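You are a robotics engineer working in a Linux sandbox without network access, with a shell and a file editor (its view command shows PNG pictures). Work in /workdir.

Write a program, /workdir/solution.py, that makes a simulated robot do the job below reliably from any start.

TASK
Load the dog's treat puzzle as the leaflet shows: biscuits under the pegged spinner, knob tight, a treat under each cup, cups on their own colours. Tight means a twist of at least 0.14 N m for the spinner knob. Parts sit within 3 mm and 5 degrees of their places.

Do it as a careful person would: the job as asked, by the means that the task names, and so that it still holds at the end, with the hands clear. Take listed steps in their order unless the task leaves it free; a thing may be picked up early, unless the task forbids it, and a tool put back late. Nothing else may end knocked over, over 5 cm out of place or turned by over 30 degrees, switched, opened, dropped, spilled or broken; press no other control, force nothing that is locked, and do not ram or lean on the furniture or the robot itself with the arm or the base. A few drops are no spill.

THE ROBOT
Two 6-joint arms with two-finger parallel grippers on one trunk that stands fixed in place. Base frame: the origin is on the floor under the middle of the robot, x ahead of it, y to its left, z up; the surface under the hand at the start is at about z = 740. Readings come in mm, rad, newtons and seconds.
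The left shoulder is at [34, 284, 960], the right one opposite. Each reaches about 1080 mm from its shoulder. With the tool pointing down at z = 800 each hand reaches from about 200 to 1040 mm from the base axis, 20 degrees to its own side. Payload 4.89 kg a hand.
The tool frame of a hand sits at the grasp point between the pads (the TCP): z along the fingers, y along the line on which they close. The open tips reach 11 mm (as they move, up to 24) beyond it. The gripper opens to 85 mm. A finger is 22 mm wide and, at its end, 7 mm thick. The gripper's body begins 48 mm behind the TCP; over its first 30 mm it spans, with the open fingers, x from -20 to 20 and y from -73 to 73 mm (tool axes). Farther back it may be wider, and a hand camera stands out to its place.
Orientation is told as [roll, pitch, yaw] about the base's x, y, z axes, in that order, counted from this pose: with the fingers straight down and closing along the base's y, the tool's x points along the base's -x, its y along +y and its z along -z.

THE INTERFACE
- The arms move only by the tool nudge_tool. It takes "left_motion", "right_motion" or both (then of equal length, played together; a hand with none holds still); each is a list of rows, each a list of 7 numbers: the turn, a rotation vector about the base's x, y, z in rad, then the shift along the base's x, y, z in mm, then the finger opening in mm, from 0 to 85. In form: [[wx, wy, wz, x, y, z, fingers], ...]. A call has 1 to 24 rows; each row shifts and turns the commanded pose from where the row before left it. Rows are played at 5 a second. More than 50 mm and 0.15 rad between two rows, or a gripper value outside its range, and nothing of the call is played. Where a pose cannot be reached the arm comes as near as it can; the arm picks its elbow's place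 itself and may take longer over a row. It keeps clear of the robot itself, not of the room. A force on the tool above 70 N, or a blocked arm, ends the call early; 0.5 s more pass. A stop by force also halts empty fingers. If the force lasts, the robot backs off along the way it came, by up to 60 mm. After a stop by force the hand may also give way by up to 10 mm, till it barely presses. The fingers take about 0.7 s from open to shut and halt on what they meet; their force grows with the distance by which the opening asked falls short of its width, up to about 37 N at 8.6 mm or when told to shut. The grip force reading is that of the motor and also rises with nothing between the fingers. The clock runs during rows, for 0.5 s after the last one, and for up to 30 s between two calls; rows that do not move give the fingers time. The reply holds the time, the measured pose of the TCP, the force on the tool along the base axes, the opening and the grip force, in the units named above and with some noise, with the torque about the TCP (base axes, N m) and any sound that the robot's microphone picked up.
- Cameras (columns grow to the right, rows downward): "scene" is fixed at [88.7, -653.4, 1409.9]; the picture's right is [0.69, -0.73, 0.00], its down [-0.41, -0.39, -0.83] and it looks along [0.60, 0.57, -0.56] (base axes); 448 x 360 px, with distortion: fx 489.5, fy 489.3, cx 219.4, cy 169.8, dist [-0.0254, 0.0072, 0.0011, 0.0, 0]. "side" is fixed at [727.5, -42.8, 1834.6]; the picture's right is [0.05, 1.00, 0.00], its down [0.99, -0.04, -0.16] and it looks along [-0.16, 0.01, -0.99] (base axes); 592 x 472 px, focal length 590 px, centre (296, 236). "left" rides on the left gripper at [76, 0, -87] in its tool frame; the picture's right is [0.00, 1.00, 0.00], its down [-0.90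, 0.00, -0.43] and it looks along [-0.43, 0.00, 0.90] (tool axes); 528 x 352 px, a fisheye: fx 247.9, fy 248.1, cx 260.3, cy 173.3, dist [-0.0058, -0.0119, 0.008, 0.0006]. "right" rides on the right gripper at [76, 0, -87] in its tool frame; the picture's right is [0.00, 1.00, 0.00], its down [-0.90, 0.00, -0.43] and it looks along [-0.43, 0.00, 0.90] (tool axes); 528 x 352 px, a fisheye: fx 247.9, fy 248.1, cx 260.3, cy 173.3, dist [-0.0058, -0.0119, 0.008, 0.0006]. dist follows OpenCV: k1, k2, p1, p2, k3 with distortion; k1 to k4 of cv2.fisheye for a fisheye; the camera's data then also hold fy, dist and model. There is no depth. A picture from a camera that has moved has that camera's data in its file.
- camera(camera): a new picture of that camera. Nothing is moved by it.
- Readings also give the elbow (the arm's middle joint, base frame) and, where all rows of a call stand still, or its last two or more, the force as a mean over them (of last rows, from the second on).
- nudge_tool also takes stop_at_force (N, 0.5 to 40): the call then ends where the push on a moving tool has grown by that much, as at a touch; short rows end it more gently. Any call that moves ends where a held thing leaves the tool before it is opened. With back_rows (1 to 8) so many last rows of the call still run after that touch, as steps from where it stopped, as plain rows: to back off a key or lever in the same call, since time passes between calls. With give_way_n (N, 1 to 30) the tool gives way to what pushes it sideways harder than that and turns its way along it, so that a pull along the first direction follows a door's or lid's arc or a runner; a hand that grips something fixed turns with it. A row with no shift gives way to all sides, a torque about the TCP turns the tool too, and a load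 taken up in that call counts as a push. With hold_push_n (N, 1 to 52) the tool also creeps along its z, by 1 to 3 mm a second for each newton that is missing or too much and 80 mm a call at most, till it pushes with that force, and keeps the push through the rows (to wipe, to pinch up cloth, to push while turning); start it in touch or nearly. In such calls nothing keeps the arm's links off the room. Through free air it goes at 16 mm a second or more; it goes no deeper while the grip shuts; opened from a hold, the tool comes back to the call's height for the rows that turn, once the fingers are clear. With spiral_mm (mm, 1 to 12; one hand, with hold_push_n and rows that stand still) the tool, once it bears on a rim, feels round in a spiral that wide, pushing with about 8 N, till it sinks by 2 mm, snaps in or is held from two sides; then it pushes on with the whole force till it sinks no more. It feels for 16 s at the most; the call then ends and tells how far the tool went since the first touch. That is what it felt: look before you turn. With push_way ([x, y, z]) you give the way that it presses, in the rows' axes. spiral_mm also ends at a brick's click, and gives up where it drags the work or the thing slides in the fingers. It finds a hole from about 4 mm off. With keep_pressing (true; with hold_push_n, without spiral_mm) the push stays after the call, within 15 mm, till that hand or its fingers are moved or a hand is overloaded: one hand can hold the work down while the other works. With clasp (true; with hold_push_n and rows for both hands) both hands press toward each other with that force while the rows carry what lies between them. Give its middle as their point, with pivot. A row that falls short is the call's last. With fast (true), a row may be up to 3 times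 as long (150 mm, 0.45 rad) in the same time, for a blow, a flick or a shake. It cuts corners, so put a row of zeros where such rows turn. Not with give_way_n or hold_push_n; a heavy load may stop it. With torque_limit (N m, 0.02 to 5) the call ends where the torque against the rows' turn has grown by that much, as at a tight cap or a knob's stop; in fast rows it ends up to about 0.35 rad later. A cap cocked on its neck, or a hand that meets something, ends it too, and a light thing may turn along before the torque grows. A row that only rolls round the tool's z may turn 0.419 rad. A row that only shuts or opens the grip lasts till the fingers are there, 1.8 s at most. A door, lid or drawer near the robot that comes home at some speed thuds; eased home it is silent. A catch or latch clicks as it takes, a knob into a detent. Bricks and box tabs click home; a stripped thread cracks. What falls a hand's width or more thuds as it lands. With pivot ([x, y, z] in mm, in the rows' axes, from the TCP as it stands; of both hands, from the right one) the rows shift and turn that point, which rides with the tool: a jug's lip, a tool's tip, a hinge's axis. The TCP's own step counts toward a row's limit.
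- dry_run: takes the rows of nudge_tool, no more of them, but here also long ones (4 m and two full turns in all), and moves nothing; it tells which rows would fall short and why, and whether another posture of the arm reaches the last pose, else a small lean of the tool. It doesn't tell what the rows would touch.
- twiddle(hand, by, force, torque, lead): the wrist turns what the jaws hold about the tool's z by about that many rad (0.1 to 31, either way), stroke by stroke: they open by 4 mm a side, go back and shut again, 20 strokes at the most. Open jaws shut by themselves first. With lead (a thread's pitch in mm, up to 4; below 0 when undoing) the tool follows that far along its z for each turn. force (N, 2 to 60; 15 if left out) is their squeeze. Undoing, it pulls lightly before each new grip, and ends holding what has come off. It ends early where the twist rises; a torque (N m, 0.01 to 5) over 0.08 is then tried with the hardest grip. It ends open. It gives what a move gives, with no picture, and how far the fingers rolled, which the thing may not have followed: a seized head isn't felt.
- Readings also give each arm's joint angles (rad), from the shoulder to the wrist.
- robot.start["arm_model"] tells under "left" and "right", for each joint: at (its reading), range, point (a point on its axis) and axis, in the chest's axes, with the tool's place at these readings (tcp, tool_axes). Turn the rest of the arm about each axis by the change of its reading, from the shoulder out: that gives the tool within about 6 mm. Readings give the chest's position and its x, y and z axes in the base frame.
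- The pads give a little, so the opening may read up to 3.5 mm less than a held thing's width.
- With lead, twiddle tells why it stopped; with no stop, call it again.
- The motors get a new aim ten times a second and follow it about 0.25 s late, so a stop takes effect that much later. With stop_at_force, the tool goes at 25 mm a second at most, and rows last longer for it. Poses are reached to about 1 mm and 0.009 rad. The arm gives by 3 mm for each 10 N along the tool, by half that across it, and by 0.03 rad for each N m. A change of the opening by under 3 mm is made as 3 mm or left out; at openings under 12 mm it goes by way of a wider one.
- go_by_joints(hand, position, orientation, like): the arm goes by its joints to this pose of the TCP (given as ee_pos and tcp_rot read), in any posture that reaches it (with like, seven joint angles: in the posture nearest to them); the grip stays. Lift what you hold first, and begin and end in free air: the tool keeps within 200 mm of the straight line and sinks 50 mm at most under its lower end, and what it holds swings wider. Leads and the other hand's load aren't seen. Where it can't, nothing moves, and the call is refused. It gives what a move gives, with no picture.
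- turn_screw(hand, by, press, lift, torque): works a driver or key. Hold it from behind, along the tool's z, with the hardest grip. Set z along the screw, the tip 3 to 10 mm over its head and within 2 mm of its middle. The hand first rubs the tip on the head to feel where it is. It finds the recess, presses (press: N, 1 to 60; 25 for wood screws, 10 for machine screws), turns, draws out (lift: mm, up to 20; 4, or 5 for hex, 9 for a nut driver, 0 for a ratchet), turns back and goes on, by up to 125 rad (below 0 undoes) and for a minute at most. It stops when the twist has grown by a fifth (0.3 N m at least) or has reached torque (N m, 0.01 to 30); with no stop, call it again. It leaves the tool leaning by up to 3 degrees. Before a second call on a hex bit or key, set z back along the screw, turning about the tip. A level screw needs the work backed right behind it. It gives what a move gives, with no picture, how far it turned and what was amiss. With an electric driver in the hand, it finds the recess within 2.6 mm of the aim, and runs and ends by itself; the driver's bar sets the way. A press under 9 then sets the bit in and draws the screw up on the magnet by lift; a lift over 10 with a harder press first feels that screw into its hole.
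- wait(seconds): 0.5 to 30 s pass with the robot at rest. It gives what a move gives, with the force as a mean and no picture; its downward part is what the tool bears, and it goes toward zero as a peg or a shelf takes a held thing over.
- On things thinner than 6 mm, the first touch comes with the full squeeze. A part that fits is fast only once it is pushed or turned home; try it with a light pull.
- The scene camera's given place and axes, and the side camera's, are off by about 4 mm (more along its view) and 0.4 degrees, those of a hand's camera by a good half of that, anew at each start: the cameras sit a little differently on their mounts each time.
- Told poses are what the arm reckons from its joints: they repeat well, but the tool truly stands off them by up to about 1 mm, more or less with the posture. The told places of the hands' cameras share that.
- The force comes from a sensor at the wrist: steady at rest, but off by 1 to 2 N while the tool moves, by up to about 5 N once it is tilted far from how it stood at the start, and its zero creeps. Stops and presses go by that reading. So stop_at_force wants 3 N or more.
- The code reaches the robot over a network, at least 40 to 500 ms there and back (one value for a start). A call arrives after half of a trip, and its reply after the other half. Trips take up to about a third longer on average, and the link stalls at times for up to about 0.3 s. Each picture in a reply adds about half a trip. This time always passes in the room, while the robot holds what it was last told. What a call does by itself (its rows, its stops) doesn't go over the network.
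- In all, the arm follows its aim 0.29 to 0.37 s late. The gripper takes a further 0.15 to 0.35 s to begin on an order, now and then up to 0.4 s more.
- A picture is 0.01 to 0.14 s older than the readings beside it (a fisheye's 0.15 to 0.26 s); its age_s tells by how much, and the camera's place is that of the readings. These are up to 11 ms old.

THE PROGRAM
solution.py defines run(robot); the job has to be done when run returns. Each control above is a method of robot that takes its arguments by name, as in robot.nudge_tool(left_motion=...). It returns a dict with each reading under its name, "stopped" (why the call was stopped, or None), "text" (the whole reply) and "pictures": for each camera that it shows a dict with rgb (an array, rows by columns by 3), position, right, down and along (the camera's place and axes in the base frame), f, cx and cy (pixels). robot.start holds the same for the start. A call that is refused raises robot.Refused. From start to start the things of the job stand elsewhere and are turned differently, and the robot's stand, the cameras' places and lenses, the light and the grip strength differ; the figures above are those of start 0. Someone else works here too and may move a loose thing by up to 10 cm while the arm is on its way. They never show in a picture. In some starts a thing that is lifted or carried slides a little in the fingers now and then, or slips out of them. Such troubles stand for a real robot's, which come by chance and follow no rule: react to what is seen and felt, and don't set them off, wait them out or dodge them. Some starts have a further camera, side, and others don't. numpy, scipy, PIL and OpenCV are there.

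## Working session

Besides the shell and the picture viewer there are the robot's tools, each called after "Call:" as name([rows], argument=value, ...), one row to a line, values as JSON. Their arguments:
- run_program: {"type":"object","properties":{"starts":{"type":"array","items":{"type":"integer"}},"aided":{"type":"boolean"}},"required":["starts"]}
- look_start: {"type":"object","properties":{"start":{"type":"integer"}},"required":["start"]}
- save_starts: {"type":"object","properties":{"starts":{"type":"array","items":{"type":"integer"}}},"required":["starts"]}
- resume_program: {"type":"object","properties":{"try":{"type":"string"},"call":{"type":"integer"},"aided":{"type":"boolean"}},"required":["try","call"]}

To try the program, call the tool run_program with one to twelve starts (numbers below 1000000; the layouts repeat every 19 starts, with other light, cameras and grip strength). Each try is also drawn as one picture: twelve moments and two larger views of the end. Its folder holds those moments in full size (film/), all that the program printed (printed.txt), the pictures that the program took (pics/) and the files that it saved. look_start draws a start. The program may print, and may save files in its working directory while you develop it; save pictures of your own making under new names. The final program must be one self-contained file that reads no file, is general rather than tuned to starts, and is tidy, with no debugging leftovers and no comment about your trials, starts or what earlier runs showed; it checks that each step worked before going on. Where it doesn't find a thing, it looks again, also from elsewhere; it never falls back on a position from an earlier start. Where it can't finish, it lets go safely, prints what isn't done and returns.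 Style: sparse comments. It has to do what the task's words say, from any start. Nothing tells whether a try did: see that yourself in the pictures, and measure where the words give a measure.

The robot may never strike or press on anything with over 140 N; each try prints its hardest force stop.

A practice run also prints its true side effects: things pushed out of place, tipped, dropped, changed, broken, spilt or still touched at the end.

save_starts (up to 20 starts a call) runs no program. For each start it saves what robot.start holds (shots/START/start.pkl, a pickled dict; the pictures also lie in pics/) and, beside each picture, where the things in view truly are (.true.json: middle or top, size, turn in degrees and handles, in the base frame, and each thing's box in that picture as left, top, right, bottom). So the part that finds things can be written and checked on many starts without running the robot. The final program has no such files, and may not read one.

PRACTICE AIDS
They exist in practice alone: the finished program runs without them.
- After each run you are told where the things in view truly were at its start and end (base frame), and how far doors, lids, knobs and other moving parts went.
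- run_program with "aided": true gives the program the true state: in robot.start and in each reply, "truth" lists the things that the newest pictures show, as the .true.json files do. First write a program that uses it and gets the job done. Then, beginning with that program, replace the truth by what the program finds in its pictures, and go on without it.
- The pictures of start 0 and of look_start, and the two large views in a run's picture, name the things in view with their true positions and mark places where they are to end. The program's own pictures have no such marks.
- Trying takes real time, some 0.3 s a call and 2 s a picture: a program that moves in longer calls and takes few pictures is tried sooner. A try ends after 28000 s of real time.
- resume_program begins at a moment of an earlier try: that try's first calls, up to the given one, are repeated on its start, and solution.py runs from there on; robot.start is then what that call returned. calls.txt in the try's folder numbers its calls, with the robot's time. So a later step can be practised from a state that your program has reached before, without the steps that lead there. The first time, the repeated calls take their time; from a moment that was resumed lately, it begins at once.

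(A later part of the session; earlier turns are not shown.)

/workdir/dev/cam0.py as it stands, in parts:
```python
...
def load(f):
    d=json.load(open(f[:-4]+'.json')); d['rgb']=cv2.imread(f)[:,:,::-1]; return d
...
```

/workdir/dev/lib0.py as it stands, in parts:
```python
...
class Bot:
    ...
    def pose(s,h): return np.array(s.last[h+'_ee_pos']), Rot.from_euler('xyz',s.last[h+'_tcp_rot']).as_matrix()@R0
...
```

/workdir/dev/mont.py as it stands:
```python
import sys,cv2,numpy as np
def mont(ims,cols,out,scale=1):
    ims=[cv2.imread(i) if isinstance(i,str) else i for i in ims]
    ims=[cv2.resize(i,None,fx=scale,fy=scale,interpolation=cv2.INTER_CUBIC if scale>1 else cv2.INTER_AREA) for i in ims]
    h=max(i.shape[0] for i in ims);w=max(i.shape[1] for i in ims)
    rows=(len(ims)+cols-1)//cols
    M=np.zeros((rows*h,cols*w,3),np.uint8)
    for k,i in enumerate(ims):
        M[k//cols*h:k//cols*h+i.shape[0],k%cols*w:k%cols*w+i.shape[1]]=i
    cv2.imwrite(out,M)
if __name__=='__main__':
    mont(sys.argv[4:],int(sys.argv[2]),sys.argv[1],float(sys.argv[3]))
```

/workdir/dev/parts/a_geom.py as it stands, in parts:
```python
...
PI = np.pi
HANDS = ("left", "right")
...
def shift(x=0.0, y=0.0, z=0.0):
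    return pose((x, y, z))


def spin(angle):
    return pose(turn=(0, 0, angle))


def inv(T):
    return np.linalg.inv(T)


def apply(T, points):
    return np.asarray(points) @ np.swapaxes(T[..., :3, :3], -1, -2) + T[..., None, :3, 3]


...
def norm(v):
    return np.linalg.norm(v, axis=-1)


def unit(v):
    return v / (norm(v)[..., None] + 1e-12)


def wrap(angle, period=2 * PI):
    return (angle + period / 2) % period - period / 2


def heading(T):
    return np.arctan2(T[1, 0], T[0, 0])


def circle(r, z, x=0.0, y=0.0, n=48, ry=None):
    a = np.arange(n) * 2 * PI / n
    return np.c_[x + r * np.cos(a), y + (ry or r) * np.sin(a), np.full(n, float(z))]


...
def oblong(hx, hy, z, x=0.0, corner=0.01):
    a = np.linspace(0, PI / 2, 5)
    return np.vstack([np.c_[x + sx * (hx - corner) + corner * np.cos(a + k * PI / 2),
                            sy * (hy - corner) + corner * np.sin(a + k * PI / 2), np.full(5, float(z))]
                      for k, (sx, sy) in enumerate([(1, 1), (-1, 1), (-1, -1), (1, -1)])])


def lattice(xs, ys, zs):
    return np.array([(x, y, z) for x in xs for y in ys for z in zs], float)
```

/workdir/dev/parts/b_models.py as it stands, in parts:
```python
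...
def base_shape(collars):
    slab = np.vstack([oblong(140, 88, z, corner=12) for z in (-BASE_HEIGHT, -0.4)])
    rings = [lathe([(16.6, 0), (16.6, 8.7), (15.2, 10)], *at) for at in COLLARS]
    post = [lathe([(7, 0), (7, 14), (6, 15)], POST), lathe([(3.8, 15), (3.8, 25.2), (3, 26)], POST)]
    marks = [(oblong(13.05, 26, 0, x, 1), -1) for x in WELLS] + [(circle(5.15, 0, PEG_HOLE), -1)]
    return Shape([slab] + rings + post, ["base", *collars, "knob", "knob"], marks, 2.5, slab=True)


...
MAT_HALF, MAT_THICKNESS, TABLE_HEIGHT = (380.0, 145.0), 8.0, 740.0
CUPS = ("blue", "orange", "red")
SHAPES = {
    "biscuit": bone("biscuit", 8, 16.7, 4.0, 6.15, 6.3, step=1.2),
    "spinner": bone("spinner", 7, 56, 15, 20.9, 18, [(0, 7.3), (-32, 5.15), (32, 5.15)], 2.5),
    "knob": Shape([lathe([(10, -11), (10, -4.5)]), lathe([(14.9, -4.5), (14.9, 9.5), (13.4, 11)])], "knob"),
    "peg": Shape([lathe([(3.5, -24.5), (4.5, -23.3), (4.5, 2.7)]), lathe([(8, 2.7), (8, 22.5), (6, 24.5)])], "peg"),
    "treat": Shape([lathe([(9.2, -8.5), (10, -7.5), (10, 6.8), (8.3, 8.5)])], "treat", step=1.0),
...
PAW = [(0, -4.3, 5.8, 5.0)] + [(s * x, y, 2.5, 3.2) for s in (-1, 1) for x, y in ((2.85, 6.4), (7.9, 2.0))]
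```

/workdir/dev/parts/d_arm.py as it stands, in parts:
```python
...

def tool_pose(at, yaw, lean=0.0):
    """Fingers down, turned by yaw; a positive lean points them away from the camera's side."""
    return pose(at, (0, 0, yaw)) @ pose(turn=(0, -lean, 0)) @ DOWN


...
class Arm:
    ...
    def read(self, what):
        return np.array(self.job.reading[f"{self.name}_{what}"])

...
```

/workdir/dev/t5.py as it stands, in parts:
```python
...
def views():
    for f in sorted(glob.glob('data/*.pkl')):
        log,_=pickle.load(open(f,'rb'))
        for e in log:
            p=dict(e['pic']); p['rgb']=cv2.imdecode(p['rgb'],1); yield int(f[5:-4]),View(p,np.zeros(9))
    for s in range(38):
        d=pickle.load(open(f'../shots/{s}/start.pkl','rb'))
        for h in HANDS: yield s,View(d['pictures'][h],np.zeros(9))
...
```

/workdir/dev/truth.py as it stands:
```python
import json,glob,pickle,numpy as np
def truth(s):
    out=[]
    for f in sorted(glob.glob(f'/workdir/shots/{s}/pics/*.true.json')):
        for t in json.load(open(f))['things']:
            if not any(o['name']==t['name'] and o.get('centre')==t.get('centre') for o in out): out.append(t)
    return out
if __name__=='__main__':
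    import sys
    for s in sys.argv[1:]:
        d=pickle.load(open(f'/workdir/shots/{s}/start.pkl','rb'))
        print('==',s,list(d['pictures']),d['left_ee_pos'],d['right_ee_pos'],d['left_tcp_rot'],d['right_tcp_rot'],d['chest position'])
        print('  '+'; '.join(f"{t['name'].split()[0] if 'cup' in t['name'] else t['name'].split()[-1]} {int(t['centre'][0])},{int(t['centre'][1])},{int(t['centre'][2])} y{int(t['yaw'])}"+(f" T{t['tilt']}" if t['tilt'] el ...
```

```bash
cd /workdir && python3 - <<'E'
p='dev/parts/b_models.py'; s=open(p).read()
s=s.rstrip()+'''

# Hue (degrees) and saturation once the mat has been balanced to grey.
COLOURS = {"wood": (58, 0.12), "knob": (71, 0.085), "spinner": (74, 0.31), "biscuit": (41, 0.2),
           "orange": (36, 0.32), "treat": (20, 0.21), "red": (4, 0.4), "blue": (-117, 0.24),
           "peg": (-61, 0.25), "base": (179, 0.24)}

DOWN = np.diag([-1.0, 1.0, -1.0, 1.0])
LENS = np.array([76.0, 0.0, -87.0])
OPEN = 85.0


def tip_reach(opening):
    """How far the fingertips stand beyond the TCP."""
    return np.sqrt(57.5 ** 2 - (opening / 2 - 5.5) ** 2) - 33.0


def finger_blocks(opening):
    """Fingers, links and palm as point sets in the tool frame, each spanning a convex block."""
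    tip, face = tip_reach(opening), opening / 2

    def block(half, lower, upper):
        rims = [lattice(np.linspace(-half, half, 5), np.linspace(y0, y1, 3), [z]) for y0, y1, z in (lower, upper)]
        return np.linspace(*rims, int(abs(upper[2] - lower[2]) / 6) + 2).reshape(-1, 3)

    side = [block(11, (face, face + 7, tip), (face, face + 13, tip - 36)),
            block(13.5, (face + 1, face + 16, tip - 37), (face + 3, face + 32, tip - 54)),
            block(19.5, (face + 1, face + 32, tip - 46), (6, 62, -85))]
    return side + [b * [1, -1, 1] for b in side] + [block(22, (-36, 36, -70), (-36, 36, -80))]


'''
open(p,'w').write(s)
p='dev/parts/d_arm.py'; s=open(p).read()
a=s.index('DOWN ='); b=s.index('def tool_pose')
open(p,'w').write(s[:a]+s[b:])
E
cat > dev/parts/c_vision.py <<'E'
# ---------------------------------------------------------------- vision

def chroma(rgb):
    total = rgb.sum(-1) + 20
    return (rgb[..., 0] - rgb[..., 1]) / total, (rgb[..., 1] - rgb[..., 2]) / total


def likeness(rgb, colour):
    """0 to 1: how well pixels match a colour, whatever their brightness."""
    hue, full = np.radians(COLOURS[colour][0]), COLOURS[colour][1]
    u, v = chroma(rgb)
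    along, across = u * np.cos(hue) + v * np.sin(hue), v * np.cos(hue) - u * np.sin(hue)
    return (np.exp(-0.5 * (across / (0.009 + 0.09 * full)) ** 4)
            * np.clip(4 * along / full - 1.3, 0, 1) * np.clip((1.3 * full + 0.06 - along) / 0.04, 0, 1))


class Camera:
    """What is learnt about a hand camera: the error of its mount and its colour balance."""

    def __init__(self):
        self.mount, self.gain = np.zeros(6), np.ones(3, np.float32)


class View:
    """One fisheye picture with the pose of the hand that took it."""

    def __init__(self, picture, camera, tool, opening):
        self.camera, self.tool = camera, tool
        self.rgb = np.asarray(picture["rgb"], np.float32)
        axes = np.array([picture[k] for k in ("right", "down", "along")]).T
        self.told = pose(picture["position"], Rotation.from_matrix(axes).as_rotvec())
        self.focal = np.array([picture["f"], picture["fy"]])
        self.centre = np.array([picture["cx"], picture["cy"]]) + 0.3
        self.lens = [*picture["dist"][::-1], 1]
        rows, columns = np.indices(self.rgb.shape[:2])
        self.blind = (np.hypot(columns - self.centre[0], rows - self.centre[1]) > 248).astype(np.uint8)
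        self.blind[:2] = self.blind[-2:] = 1
        self.blind |= self.stencil([apply(tool, block) for block in finger_blocks(opening)], 2)

    @property
    def T(self):
        return self.told @ pose(self.camera.mount[:3], self.camera.mount[3:])

    @property
    def eye(self):
        return self.T[:3, 3]

    def pixels(self, Q):
        r = np.hypot(Q[..., 0], Q[..., 1]) + 1e-9
        t = np.arctan2(r, Q[..., 2])
        return self.centre + self.focal * Q[..., :2] * (t * np.polyval(self.lens, t * t) / r)[..., None]

    def project(self, points):
        return self.pixels(apply(inv(self.T), points))

    def ray(self, pixel):
        m = (pixel - self.centre) / self.focal
        t = norm(m)
        for _ in range(4):
            t = norm(m) / np.polyval(self.lens, t * t)
        return self.T[:3, :3] @ np.r_[unit(m) * np.sin(t), np.cos(t)]

    def sample(self, grid):
        grid = grid.astype(np.float32)
        return np.maximum(cv2.remap(self.rgb, grid[..., 0], grid[..., 1], cv2.INTER_CUBIC), 0) * self.camera.gain

    def stencil(self, solids, grow):
        mask = np.zeros(self.rgb.shape[:2], np.uint8)
        for solid in solids:
            cv2.fillConvexPoly(mask, cv2.convexHull(self.project(solid).round().astype(np.int32)), 1)
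        return cv2.dilate(mask, np.ones((2 * grow + 1,) * 2, np.uint8))

    def shows(self, pixels, blind=None):
        blind = self.blind if blind is None else blind
        at = np.clip(pixels.round().astype(int), 0, np.array(blind.shape[::-1]) - 1)
        return blind[at[..., 1], at[..., 0]] == 0

    def blobs(self, colour, scale):
        """Patches of a colour as (ray, solid angle, saturation, cut off); scale is the least width in px."""
        rgb = cv2.blur(self.rgb, (2, 2)) * self.camera.gain
        mask = ((likeness(rgb, colour) > 0.5) & (self.blind == 0)).astype(np.uint8)
        kernel = cv2.getStructuringElement(cv2.MORPH_ELLIPSE, (scale, scale))
        if colour in CUPS or colour in ("spinner", "wood"):
            mask = ndimage.binary_fill_holes(cv2.morphologyEx(mask, cv2.MORPH_CLOSE, kernel)).astype(np.uint8)
        count, labels, stats, middles = cv2.connectedComponentsWithStats(cv2.morphologyEx(mask, cv2.MORPH_OPEN, kernel))
        cut = set(labels[cv2.dilate(self.blind, np.ones((5, 5), np.uint8)) > 0])
        return [(self.ray(middles[k] - 0.5), stats[k, 4] / self.focal.prod(),
                 np.percentile(np.hypot(*chroma(rgb[labels == k])), 70), k in cut)
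                for k in range(1, count) if stats[k, 4] > 25]


def walk(loop, step):
    """Evenly spaced points along a closed loop, with their directions."""
    edges = np.roll(loop, -1, 0) - loop
    run = np.r_[0, np.cumsum(norm(edges))]
    n = max(int(run[-1] / step), 16)
    s = (np.arange(n) + 0.5) * run[-1] / n
    k = np.searchsorted(run, s) - 1
    return loop[k] + unit(edges[k]) * (s - run[k])[:, None], unit(edges[k])


def outline(shape, eye):
    """The shape's visible contour points and directions, with the index of their solid or mark."""
    ahead = unit(unit(shape.points - eye).mean(0))
    right = unit(np.cross(ahead, np.eye(3)[np.argmin(abs(ahead))]))
    plane = np.array([right, np.cross(ahead, right)]).T

    def flat(P):
        return (P - eye) @ plane / np.maximum((P - eye) @ ahead, 1)[:, None]

    loops = [s[cv2.convexHull(np.float32(1000 * flat(s)), returnPoints=False)[:, 0]] for s in shape.solids]
    hulls = [flat(loop) for loop in loops]
    solids = len(loops)
    loops += [loop[::-1] if eye[2] > loop[0, 2] else loop for loop, _ in shape.marks]
    points, ways = zip(*[walk(loop, shape.step) for loop in loops])
    part = np.concatenate([np.full(len(p), i) for i, p in enumerate(points)])
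    points, ways = np.vstack(points), np.vstack(ways)
    marked = part >= solids
    keep = ~marked | ((eye[2] - points[:, 2]) * np.sign(points[:, 2] + 0.01) > 0.35 * norm(eye - points))
    seen = flat(points)
    for i in range(shape.slab, solids):
        edge = unit(np.roll(hulls[i], -1, 0) - hulls[i])
        inward = np.c_[-edge[:, 1], edge[:, 0]]
        covered = (seen @ inward.T - (hulls[i] * inward).sum(1)).min(1) > -0.005
        keep &= ~(covered & (part != i) & (~marked | shape.slab))
    return points[keep], ways[keep], part[keep]


def find_edges(view, shape, T, reach, blind):
    """Looks across the projected outline for the true edge; gives points, normals, pixels, quality."""
    C = inv(view.T) @ T
    points, ways, part = outline(shape, inv(C)[:3, 3])
    at = view.pixels(apply(C, points))
    way = unit(view.pixels(apply(C, points + 0.1 * ways)) - at)
    normal = np.c_[way[:, 1], -way[:, 0]]
    shown = view.shows(at, blind) & view.shows(at + 2 * normal, blind) & view.shows(at - 2 * normal, blind)
    points, part, at, normal = points[shown], part[shown], at[shown], normal[shown]
    if not len(at):
        return points, normal, at, np.zeros(0)
    t = np.arange(-reach - 3, reach + 3.1, 0.5)
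    rgb = view.sample(at[:, None] + t[:, None] * normal[:, None])

    def fall(signal):
        total = np.cumsum(signal, 1)
        return ((total[:, 5:-5] - total[:, :-10]) - (total[:, 10:] - total[:, 5:-5])) / 5

    step = np.zeros((len(at), len(t) - 10))
    for i in np.unique(part):
        own = rgb[part == i]
        if i < len(shape.solids):
            step[part == i] = fall(likeness(own, shape.colours[i]))
        else:
            around = likeness(own, shape.colours[0])[:, 10:]
            step[part == i] = np.clip(2.5 * shape.marks[i - len(shape.solids)][1] * fall(np.log(own.sum(-1) + 20)), 0, 1) * around
    t = t[5:-5] + 0.25
    slope = norm(rgb[:, 7:-3] - rgb[:, 4:-6]) + 1e-6
    n = np.arange(len(at))
    k = (np.clip(step, 0, 1) ** 2 * np.sqrt(slope) * np.exp(-0.3 * (t / reach) ** 2))[:, 1:-1].argmax(1) + 1
    quality = np.clip(step[n, k], 0, 1)
    for _ in range(2):
        k = np.clip(k + (slope[n, k + 1] > slope[n, k]) - (slope[n, k - 1] > slope[n, k]), 1, len(t) - 2)
    a, b, c = slope[n, k - 1], slope[n, k], slope[n, k + 1]
    offset = t[k] + np.clip(0.25 * (a - c) / np.minimum(a - 2 * b + c, -1e-6), -0.5, 0.5)
    return points, normal, at + offset[:, None] * normal, np.clip(2.5 * quality - 0.4, 0, 1)


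FREE = (30, 30, 10, 0.4, 0.4, 0.6)
FLAT = (30, 30, 0.02, 2e-4, 2e-4, 0.6)
COARSE, FINE = (12, 8, 5, 3, 2, 1.5), (5, 3, 2, 1.5)
MOUNT_SLACK = np.array([3, 3, 3, 0.005, 0.005, 0.005])


def fit(shape, T, views, slack=FREE, reaches=FINE, axes=np.eye(3), covers=(), calibrate=False):
    """Moves a shape onto its outlines in the views; returns the pose and the share of outline matched.

    slack limits the shift and turn along the given axes; covers are solids that hide the shape.
    With calibrate, the mount of the views' camera is corrected too.
    """
    blinds = [view.blind | view.stencil(covers, 2) if len(covers) else view.blind for view in views]
    start, move, mount = T, np.zeros(6), views[0].camera.mount
    stiff = 1 / np.r_[slack, MOUNT_SLACK if calibrate else []] ** 2
    score = 0.0
    for reach in reaches:
        found = [find_edges(view, shape, T, reach, blind) for view, blind in zip(views, blinds)]
        quality = np.concatenate([edges[3] for edges in found])
        if quality.sum() < 8:
            return T, 0.0
        for _ in range(3):
            J, miss = [], []
            for view, (points, normal, target, _) in zip(views, found):
                C, P = view.T, apply(T, points)
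                Q = apply(inv(C), P)
                here = view.pixels(Q)
                g = ((view.pixels(Q + 0.01 * np.eye(3)[:, None]) - here) * normal).sum(-1).T / 0.01
                world = g @ C[:3, :3].T
                J.append(np.c_[world @ axes, np.cross(P - T[:3, 3], world) @ axes, -g, -np.cross(Q, g)])
                miss.append(((here - target) * normal).sum(1))
            J, miss = np.vstack(J)[:, :len(stiff)], np.concatenate(miss)
            weight = quality / (1 + (miss / (0.35 * reach)) ** 2) / max(0.5 * reach, 1) ** 2
            state = np.r_[move, mount][:len(stiff)]
            change = -np.linalg.solve(J.T * weight @ J + np.diag(stiff), J.T @ (weight * miss) + stiff * state)
            move += change[:6]
            if calibrate:
                mount += change[6:]
            T = pose(start[:3, 3] + axes @ move[:3], axes @ move[3:]) @ shift(*-start[:3, 3]) @ start
        score = float(np.mean(quality * np.exp(-0.5 * (miss / 0.9) ** 2)))
    return T, score


def read_paw(T, views):
    """Turns a cup's pose so that the toes of its paw print point along y; also tells how clear it is."""
    radius, angle = np.meshgrid(np.arange(1, 13), np.radians(np.arange(360)), indexing="ij")
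    x, y = radius * np.cos(angle), radius * np.sin(angle)
    paw = np.any([np.hypot((x - a) / ra, (y - b) / rb) < 1 for a, b, ra, rb in PAW], 0) * np.sqrt(radius)
    paw = paw - paw.mean()
    best = (0.0, 0)
    for view in views:
        grid = view.project(apply(T, np.stack([x, y, 0 * x + 18], -1)))
        if unit(view.eye - T[:3, 3]) @ T[:3, 2] < 0.35 or not view.shows(grid).all():
            continue
        white = view.sample(grid).min(-1)
        white = (white - np.percentile(white, 20)) * np.sqrt(radius)
        white -= white.mean()
        match = np.fft.irfft(np.fft.rfft(white) * np.conj(np.fft.rfft(paw))).sum(0)
        best = max(best, (match.max() / (norm(white.ravel()) * norm(paw.ravel()) + 1e-9), match.argmax()))
    return T @ spin(np.radians(best[1])), best[0]


def best_rectangle(views, half, z, value, turns):
    """Pose of the level rectangle with high values inside and low ones around, from a plan view."""
    cell, origin = 4.0, np.array([300.0, -700.0])
    x, y = origin[:, None, None] + cell * np.indices((230, 350))
    total, count = np.zeros(x.shape), np.zeros(x.shape)
    for view in views:
        grid = view.project(np.stack([x, y, 0 * x + z], -1))
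        weight = view.shows(grid) / np.hypot(np.hypot(x - view.eye[0], y - view.eye[1]), 300) ** 4 * 1e10
        total += weight * value(view.sample(grid))
        count += weight
    plan = np.float32(total / (count + 0.02))
    size = np.round(2 * np.array(half[::-1]) / cell).astype(int) | 1
    best = (-np.inf, None)
    for turn in turns:
        M = cv2.getRotationMatrix2D((175, 115), -np.degrees(turn), 1) + [[0, 0, 35], [0, 0, 95]]
        turned = cv2.warpAffine(plan, M, (420, 420))
        inner, outer = (cv2.boxFilter(turned, -1, tuple(map(int, s)), normalize=False) for s in (size, size + 10))
        score = inner / size.prod() - (outer - inner) / ((size + 10).prod() - size.prod())
        row, column = np.unravel_index(score.argmax(), score.shape)
        if score.max() > best[0]:
            at = origin + cell * (cv2.invertAffineTransform(M) @ [column, row, 1])[::-1]
            best = (score.max(), pose((*at, z), (0, 0, turn)))
    return best[1], best[0]


def rests(kind):
    """The ways in which a part can lie on a flat surface."""
    side, over = pose(turn=(PI / 2, 0, 0)), pose(turn=(PI, 0, 0))
    if kind == "spinner":
        return [spin(k * PI / 5) for k in range(5)]
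    if kind == "biscuit":
        return [spin(k * PI / 4) @ T for T in (np.eye(4), side) for k in range(4)]
    if kind == "treat":
        return [np.eye(4)] + [spin(k * PI / 4) @ side for k in range(4)]
    if kind == "holder":
        return [np.eye(4)]
    return [np.eye(4), over] + [spin(k * PI / 3) @ side for k in range(6)]


def recognise(kind, at, views):
    """Best pose of a part near a point, out of all the ways it can lie."""
    shape, tried = SHAPES[kind], []
    for rest in rests(kind):
        T, score = fit(shape, shift(*at) @ rest, views, FREE, (10, 6, 3, 2))
        if kind in CUPS:
            T, paw = read_paw(T, views)
            if paw > 0.7 and score > 0.6:
                tried = [(score, T)]
                break
            score -= 0.1 * (T[2, 2] > 0.7)
        tried.append((score, T))
    tried.sort(key=lambda pair: -pair[0])
    T, score = max((fit(shape, T, views) for _, T in tried[:3]), key=lambda pair: pair[1])
    return (read_paw(T, views)[0] if kind in CUPS else T), score


E
cat > dev/off.py <<'E'
import os
for f in sorted(os.listdir('/workdir/dev/parts')): exec(compile(open(f'/workdir/dev/parts/{f}').read(),f,'exec'))
import pickle,glob,time
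from truth import truth
from mont import mont
np.set_printoptions(precision=2,suppress=True,linewidth=200)
def tp(t): return pose(t['centre'],(0,0,np.radians(t['yaw'])))
def kindof(t): return t['name'].split()[0] if 'cup' in t['name'] else t['name'].split()[-1]
def loadset(s):
    log,_=pickle.load(open(f'/workdir/dev/data/{s}.pkl','rb')); cams={h:Camera() for h in HANDS}
    for e in log:
        p=dict(e['pic']); p['rgb']=cv2.imdecode(p['rgb'],1); e['v']=View(p,cams[e['hand']],e['T'],e['w'])
    return log,cams
SETS=sorted(int(f.split('/')[-1][:-4]) for f in glob.glob('/workdir/dev/data/*.pkl'))
def draw(v,items=(),k=2,crop=None):
    im=cv2.resize(v.rgb[:,:,::-1].astype(np.uint8),None,fx=k,fy=k,interpolation=cv2.INTER_CUBIC)
    c,_=cv2.findContours(cv2.resize(v.blind,None,fx=k,fy=k,interpolation=0),cv2.RETR_LIST,cv2.CHAIN_APPROX_NONE); cv2.drawContours(im,c,-1,(0,255,0),1)
    for sh,T in items:
        P=outline(sh,inv(T)[:3]@np.r_[v.eye,1])[0]
        for p in v.project(apply(T,P)): cv2.circle(im,tuple(np.round(p*k+(k-1)/2).astype(int).tolist()),0,(255,255,255),-1)
    if crop:
        p=(v.project([items[0][1][:3,3]])[0]*k).astype(int); im=np.pad(im,((crop,crop),(crop,crop),(0,0)))[max(p[1],0):max(p[1],0)+2*crop,max(p[0],0):max(p[0],0)+2*crop]
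    return im
E
cat > dev/t6.py <<'E'
from off import *
ims=[]
for s in SETS:
    log,cams=loadset(s); tr=truth(s); t0=time.time(); sv=[e['v'] for e in log if e['tag']=='survey']
    B,sc=best_rectangle(sv,(140,88),776,lambda c:likeness(c,'base'),np.arange(0,PI,.05))
    G=apply(B,np.vstack([walk(oblong(140+d,88+d,-28),8)[0] for d in (20,35)]))
    for h in HANDS:
        px=np.vstack([v.sample(v.project(G)[None])[0][v.shows(v.project(G))] for v in sv if v.camera is cams[h]]); px=px[np.hypot(*chroma(px))<.07]; c=np.median(px/px.mean(1,keepdims=True),0); cams[h].gain[:]=1/c
    M,ms=best_rectangle(sv,MAT_HALF,748,lambda c:1-likeness(c,'wood'),np.arange(0,PI,.02))
    sh=base_shape(CUPS); B,bs=max((fit(sh,B@spin(a),sv,FLAT,COARSE) for a in (0,PI)),key=lambda p:p[1])
    print(s,'base',B[:3,3],round(np.degrees(heading(B)),1),round(sc,2),round(bs,2),'mat',M[:3,3],round(np.degrees(heading(M)),1),round(ms,2),[(t['centre'][:2],t['yaw']) for t in tr if kindof(t) in('base','mat')],round(time.time()-t0,1))
    for h in HANDS:
        cv=[e['v'] for e in log if e['tag']=='calib' and e['hand']==h]
        B,bs=fit(sh,B,cv,(30,30,5,2e-4,2e-4,.6),(10,6,3,2,1.5,1.5),calibrate=True); print('   ',h,B[:3,3],round(np.degrees(heading(B)),2),round(bs,2),cams[h].mount*[1,1,1,1e3,1e3,1e3])
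    P=[e for e in log if e['tag'][0]=='part']; o=[]
    for a,b in zip(P[::2],P[1::2]):
        t=[t for t in tr if t['centre']==a['tag'][2]][0]; k=kindof(t); t0=time.time()
        T,sc=recognise(k,np.array(t['centre'])+[2,-2,1],[a['v'],b['v']])
        o.append(f"{k} {(T[:3,3]-t['centre']).round(1)} t{np.degrees(np.arccos(T[2,2])):.0f}/{t['tilt']} y{wrap(np.degrees(heading(T))-t['yaw'],360 if k in CUPS else 180)*(k in CUPS+('biscuit','spinner')):.0f} s{sc:.2f}")
        if t['tilt']>20 or sc<.6: ims.append(draw(a['v'],[(SHAPES[k],T)],4,140))
    print('   '+'; '.join(o))
mont(ims,6,'/workdir/v/a.png'); cv2.imwrite('/workdir/v/b.png',draw(cv[0],[(sh,B)]))
E
cd dev && time python3 t6.py
```

```text
3 base [838.73   1.29 776.03] -90.4 0.68 0.8 mat [828.    -0.73 748.  ] 89.4 0.75 [([841.0, 3.0], -90.0)] 1.4
    left [841.32   1.72 776.62] -90.4 0.86 [-0.4   1.61  0.99 -3.24  1.12  2.45]
    right [841.03   3.02 777.96] -90.3 0.86 [ 0.55  1.89 -0.14 -2.97  2.   -1.22]
   biscuit [ 0.8 -1.1  0.8] t2/0 y0 s0.83; biscuit [ 0.5 -0.8  1.1] t5/0 y0 s0.79; spinner [ 0.7 -1.4  0.5] t10/10 y0 s0.91; peg [-0.  -1.4  1.8] t0/0 y-0 s0.94; knob [ 0.7 -1.4  0.9] t9/0 y-0 s0.84; treat [0.3 0.2 3.6] t0/0 y0 s0.89; red [0.5 0.1 1.9] t1/0 y-1 s0.88; treat [1.2 0.4 3. ] t1/0 y-0 s0.84; orange [0.8 0.1 1.9] t1/0 y-0 s0.86; treat [ 0.1 -0.   4. ] t2/0 y-0 s0.85; blue [-0.2  0.2  1.3] t1/0 y-1 s0.85
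4 base [790.46   4.92 775.97] -90.1 0.59 0.52 mat [779.93   8.18 748.  ] 90.5 0.77 [([790.0, 10.0], -90.0), ([780.0, 10.0], -90.0)] 1.5
    left [789.48   8.   776.25] -89.77 0.88 [-0.15  1.05 -1.06  2.88  2.08 -7.95]
    right [790.11   8.96 777.6 ] -90.39 0.9 [ 1.97  1.3  -5.26  1.8   1.02 -1.83]
   biscuit [-0.5 -1.8  0.2] t2/0 y-0 s0.87; spinner [-0.4 -2.1  0.8] t0/0 y1 s0.91; knob [-0.8 -2.   0.3] t4/0 y-0 s0.85; biscuit [-0.2 -1.5  2.4] t4/0 y-0 s0.62; peg [-0.1 -1.2  2.1] t0/0 y0 s0.91; treat [-0.1 -1.1  3. ] t1/0 y-0 s0.86; red [-0.2 -0.3  1.2] t13/13 y-2 s0.86; treat [ 1.2 -1.3  2. ] t91/90 y-0 s0.73; orange [ 0.4 -0.8  0.9] t12/12 y0 s0.61; treat [ 0.  -1.3  2.5] t2/0 y-0 s0.92; blue [ 0.3 -1.9 -4.4] t176/0 y-61 s0.46
5 base [788.98  42.4  776.  ] -89.9 0.77 0.7 mat [779.59  44.18 748.  ] 90.5 0.87 [([790.0, 47.0], -90.0), ([780.0, 47.0], -90.0)] 1.4
    left [789.95  45.88 775.63] -90.32 0.87 [ 0.46  1.63  3.58 -0.71 -0.32  1.78]
    right [790.36  46.67 776.53] -90.02 0.86 [ 0.18  0.96 -2.55  2.74  6.49  0.66]
   biscuit [-1.2 -1.3  0.1] t25/23 y0 s0.53; biscuit [-1.5 -2.   0.4] t2/0 y-1 s0.84; spinner [-0.2 -0.9  1.1] t0/0 y-0 s0.85; treat [-0.  -0.8  0.2] t89/90 y0 s0.77; knob [-0.7 -1.6  0.1] t1/0 y0 s0.80; peg [-0.5 -0.4  1.1] t0/0 y0 s0.95; treat [-1.  -0.2  2.6] t1/0 y0 s0.86; red [-0.4 -0.3  0.7] t1/0 y0 s0.93; orange [-0.6 -0.3  0.6] t1/0 y1 s0.83; treat [ 0.1 -0.2  1.5] t0/0 y-0 s0.93; blue [-0.6 -0.   1.1] t2/0 y2 s0.80
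8 base [790.83  -8.43 776.03] -174.6 0.75 0.75 mat [828.4  -43.37 748.  ] 90.5 0.73 [([792.0, -4.0], -175.0), ([830.0, -40.0], -90.0)] 1.4
    left [793.    -5.69 776.42] -174.65 0.9 [-0.04 -0.88  2.44 -2.8   1.35  0.28]
    right [791.98  -5.02 775.91] -174.82 0.89 [-0.4   1.56  2.07 -0.28  5.37  5.14]
   biscuit [ 1.2 -1.4  0.6] t3/0 y-0 s0.80; biscuit [ 1.5 -1.4 -0.1] t27/26 y0 s0.55; spinner [ 1.  -1.7  0.8] t0/0 y0 s0.94; knob [ 1.  -1.7  0.3] t1/0 y0 s0.92; peg [ 0.2 -1.2  0.5] t1/0 y0 s0.94; treat [-0.  -0.8  1. ] t2/0 y0 s0.86; red [-0.7 -1.  -0.3] t1/0 y1 s0.75; treat [-0.1 -1.1  0.9] t1/0 y-0 s0.90; orange [-0.3 -0.9 -0.5] t1/0 y-1 s0.84; treat [-0.  -1.   1.1] t2/0 y0 s0.85; blue [-0.5 -0.6  0.3] t13/13 y0 s0.89
9 base [795.77  18.03 776.02] -89.4 0.68 0.48 mat [787.4   20.81 748.  ] 91.7 0.79 [([797.0, 26.0], -89.0), ([787.0, 26.0], -89.0)] 1.4
    left [797.39  23.88 776.56] -89.13 0.89 [ 2.17  1.05 -0.76 -2.09  8.14 -1.39]
    right [796.99  25.52 776.54] -88.86 0.9 [-0.63 -0.44 -3.09  4.3   4.38 -4.71]
   biscuit [ 0.2 -2.3  0.2] t3/0 y-0 s0.78; biscuit [ 0.  -2.4  0.9] t83/18 y0 s0.37; spinner [ 0.7 -1.5  0.7] t0/0 y-1 s0.93; blue [ 1.1 -2.2  0.6] t22/22 y1 s0.79; knob [ 0.2 -2.1  0.3] t1/0 y-0 s0.93; peg [-0.3 -0.2  0.7] t0/0 y0 s0.88; treat [0.2 0.1 1.6] t2/0 y0 s0.87; red [-0.4 -0.4 -0.2] t1/0 y-1 s0.93; treat [ 0.  -0.4  1.8] t2/0 y0 s0.91; orange [ 0.  -0.5  0.4] t1/0 y0 s0.90; treat [ 0.2 -0.2  1.2] t2/0 y-0 s0.92
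16 base [789.65  13.08 776.04] -90.1 0.71 0.76 mat [780.13  11.78 748.  ] 89.4 0.82 [([790.0, 10.0], -90.0), ([780.0, 10.0], -90.0)] 1.4
    left [790.6   11.35 776.12] -90.15 0.87 [-1.62  1.04  1.    0.19  0.81 -0.11]
    right [790.58  10.32 778.52] -90.2 0.82 [-1.63  2.71  0.66  2.67 -3.05  0.48]
   biscuit [6.8 1.5 4.8] t62/90 y11 s0.23; spinner [0.2 1.5 0.6] t0/0 y0 s0.95; knob [0.4 1.4 0.6] t1/0 y-0 s0.79; biscuit [ 0.3 -0.   2.2] t5/0 y-0 s0.62; peg [0.5 0.3 3.8] t0/0 y-0 s0.93; treat [1.  0.5 3.3] t2/0 y0 s0.92; red [ 0.8 -0.   1.6] t1/0 y0 s0.85; treat [0.3 0.7 4.4] t1/0 y0 s0.94; orange [0.5 0.3 1.9] t1/0 y0 s0.65; treat [0.8 0.5 3.2] t1/0 y0 s0.89; blue [0.8 0.2 2. ] t0/0 y-1 s0.81
17 base [789.98 111.39 776.01] -89.9 0.74 0.69 mat [778.97 112.18 748.  ] 90.5 0.73 [([790.0, 110.0], -90.0), ([780.0, 110.0], -90.0)] 1.4
    left [789.99 111.88 775.85] -90.09 0.85 [ 2.62  0.24 -2.1  -2.63 -2.87  2.37]
    right [789.1  111.36 777.74] -90.14 0.88 [ 1.28 -1.49  1.56 -1.12  1.4   1.73]
   biscuit [-0.6  2.   0.3] t3/0 y-0 s0.80; biscuit [-0.5  2.3  0.9] t4/0 y-0 s0.62; spinner [-0.8  2.2  0.7] t0/0 y-0 s0.89; peg [-0.5  2.4  1.3] t0/0 y0 s0.89; orange [-0.5  2.1 -0.1] t3/0 y-1 s0.64; knob [-0.3  1.9  5.1] t178/0 y-0 s0.74; treat [-0.8  1.7  3. ] t2/0 y-0 s0.82; red [-0.5  1.8  1.6] t23/23 y1 s0.90; treat [-0.7  1.7  3.2] t1/0 y-0 s0.91; treat [-0.1  1.4  3.1] t1/0 y0 s0.88; blue [-0.5  1.4  1.8] t21/22 y-0 s0.84
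18 base [839.82 -38.99 776.02] -89.9 0.76 0.56 mat [828.37 -39.37 748.  ] 90.5 0.76 [([840.0, -40.0], -90.0)] 1.4
    left [841.44 -40.68 776.31] -90.15 0.88 [-0.17  2.12  0.08 -2.14  0.33 -3.61]
    right [839.94 -39.89 777.24] -90.06 0.86 [ 0.75 -1.93  1.03 -0.86 -1.76 -1.66]
   biscuit [ 1.3 -0.5  0.6] t4/0 y-0 s0.87; spinner [ 0.9 -0.3  1.9] t0/0 y0 s0.91; knob [ 1.2  0.1 -0. ] t2/0 y-0 s0.88; biscuit [-0.5  0.2  2.1] t6/0 y2 s0.59; peg [-0.4  0.7  2.9] t1/0 y0 s0.83; treat [-0.3  0.2  3.6] t2/0 y0 s0.86; red [-0.1  0.7  2. ] t1/0 y0 s0.91; treat [-0.5 -0.4  2.9] t29/28 y0 s0.85; orange [-0.6  0.1  2. ] t1/0 y0 s0.73; treat [-0.   0.5  3. ] t1/0 y-0 s0.87; blue [0.1 0.3 1.3] t1/0 y1 s0.86
real	0m35.764s
user	0m34.622s
sys	0m1.411s
```

View /workdir/v/a.png

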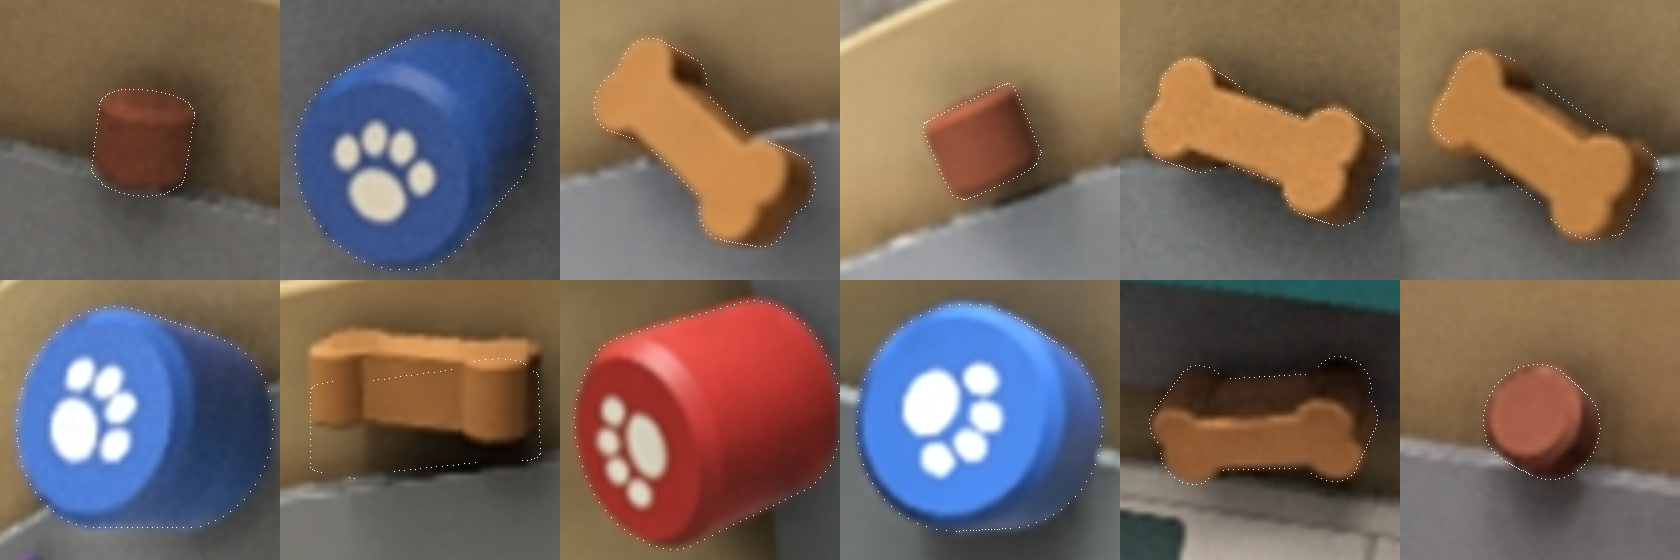

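View /workdir/v/b.png

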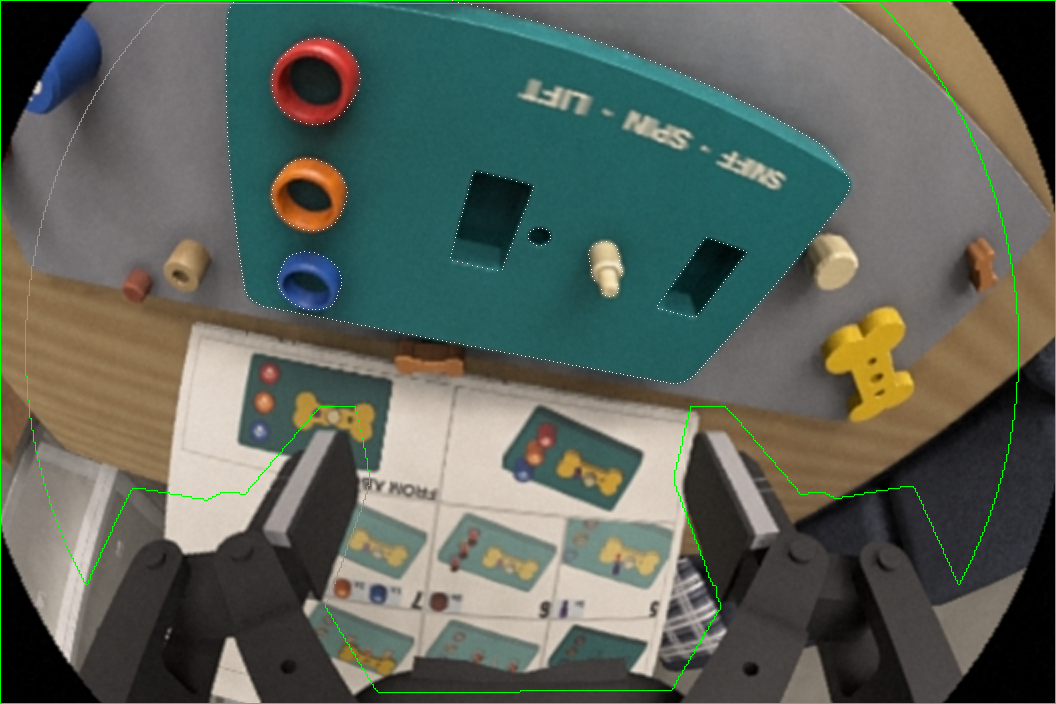

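```bash
cd /workdir && python3 - <<'E'
p='dev/parts/c_vision.py'; s=open(p).read()
a=s.index('def chroma'); b=s.index('class Camera')
s=s[:a]+'''def chroma(rgb):
    total = rgb.sum(-1) + 10
    return (rgb[..., 0] - rgb[..., 1]) / total, (rgb[..., 1] - rgb[..., 2]) / total


def tint(colour):
    hue, full = COLOURS[colour]
    return full * np.array([np.cos(np.radians(hue)), np.sin(np.radians(hue))])


def likeness(rgb, colour):
    """0 to 1: how well pixels match a colour, whatever their brightness."""
    u, v = chroma(rgb)
    full, (a, b), wood = COLOURS[colour][1], unit(tint(colour)), tint("wood")
    along, across = u * a + v * b, v * a - u * b
    like = (np.exp(-0.5 * (across / (0.012 + 0.1 * full)) ** 4)
            * np.clip(4 * along / full - 1.3, 0, 1) * np.clip((1.3 * full + 0.06 - along) / 0.04, 0, 1))
    if colour == "wood":
        return like
    away = (tint(colour) - wood) / norm(tint(colour) - wood) ** 2
    return like * np.clip(2.5 * ((u - wood[0]) * away[0] + (v - wood[1]) * away[1]) - 0.7, 0, 1)


'''+s[b:]
s=s.replace('''        rows, columns = np.indices(self.rgb.shape[:2])
        self.blind = (np.hypot(columns - self.centre[0], rows - self.centre[1]) > 248).astype(np.uint8)
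        self.blind[:2] = self.blind[-2:] = 1
        self.blind |= self.stencil([apply(tool, block) for block in finger_blocks(opening)], 2)
''','''        rows, columns = np.indices(self.rgb.shape[:2])
        self.blind = (np.hypot(columns - self.centre[0], rows - self.centre[1]) > 255).astype(np.uint8)
        self.blind[:2] = self.blind[-2:] = 1
        self.blind |= self.stencil([apply(tool, block) for block in finger_blocks(opening)], 1 if camera.mount.any() else 9)
''')
open(p,'w').write(s)
p='dev/parts/b_models.py'; s=open(p).read()
a=s.index('COLOURS ='); b=s.index('DOWN =')
s=s[:a]+'''COLOURS = {"wood": (58, 0.125), "knob": (71, 0.087), "spinner": (74, 0.32), "biscuit": (41, 0.21),
           "orange": (36, 0.33), "treat": (20, 0.22), "red": (4, 0.41), "blue": (-117, 0.25),
           "peg": (-61, 0.26), "base": (179, 0.25)}

'''+s[b:]
open(p,'w').write(s)
E
cat >> dev/off.py <<'E'
def prep(s):
    log,cams=loadset(s); tr=truth(s); b=[t for t in tr if 'base' in t['name']][0]; B=raised0(tp(b),776); sv=[e['v'] for e in log if e['tag']=='survey']
    G=apply(B,np.vstack([walk(oblong(140+d,88+d,-28),8)[0] for d in (20,35)]))
    for h in HANDS:
        px=np.vstack([v.sample(v.project(G)[None])[0][v.shows(v.project(G))] for v in sv if v.camera is cams[h]]); px=px[np.hypot(*chroma(px))<.07]; cams[h].gain[:]=1/np.median(px/px.mean(1,keepdims=True),0)
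        cams[h].B=fit(base_shape(CUPS),B,[e['v'] for e in log if e['tag']=='calib' and e['hand']==h],FLAT,(10,6,3,2,1.5,1.5),calibrate=True)[0]
    for e in log:
        p=dict(e['pic']); p['rgb']=cv2.imdecode(p['rgb'],1); e['v']=View(p,cams[e['hand']],e['T'],e['w'])
    return log,cams,tr
def raised0(T,z): return shift(z=z-T[2,3])@T
def crop(v,P,r=30,k=4,img=None):
    c=v.project([P])[0].astype(int); im=np.pad((v.rgb if img is None else np.dstack([img*255]*3))[:,:,::-1].astype(np.uint8),((r,r),(r,r),(0,0)))[c[1]:c[1]+2*r,c[0]:c[0]+2*r]
    return cv2.resize(im,None,fx=k,fy=k,interpolation=cv2.INTER_CUBIC)
E
cat > dev/t7.py <<'E'
from off import *
ims=[]; D={}
for s in SETS:
    log,cams,tr=prep(s); D[s]=log
    for e in log:
        if e['tag'][0]=='part':
            t=[t for t in tr if t['centre']==e['tag'][2]][0]; k=kindof(t); v=e['v']
            if (k=='biscuit' and t['tilt'] and s!=8) or (k=='knob' and s==17): ims+=[crop(v,t['centre'],40,2.6),crop(v,t['centre'],40,2.6,likeness(v.rgb*v.camera.gain,k))]
            if k=='treat' and t['tilt']>80: ims+=[crop(v,t['centre'],20,5.2)]
for s,i in ((3,7),(5,30),(9,8),(16,30)): ims.append(draw(D[s][i]['v'])[380:588,230:438])
mont(ims,8,'/workdir/v/a.png')
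E
cd dev && python3 t7.py
```

```text
(no output)
```

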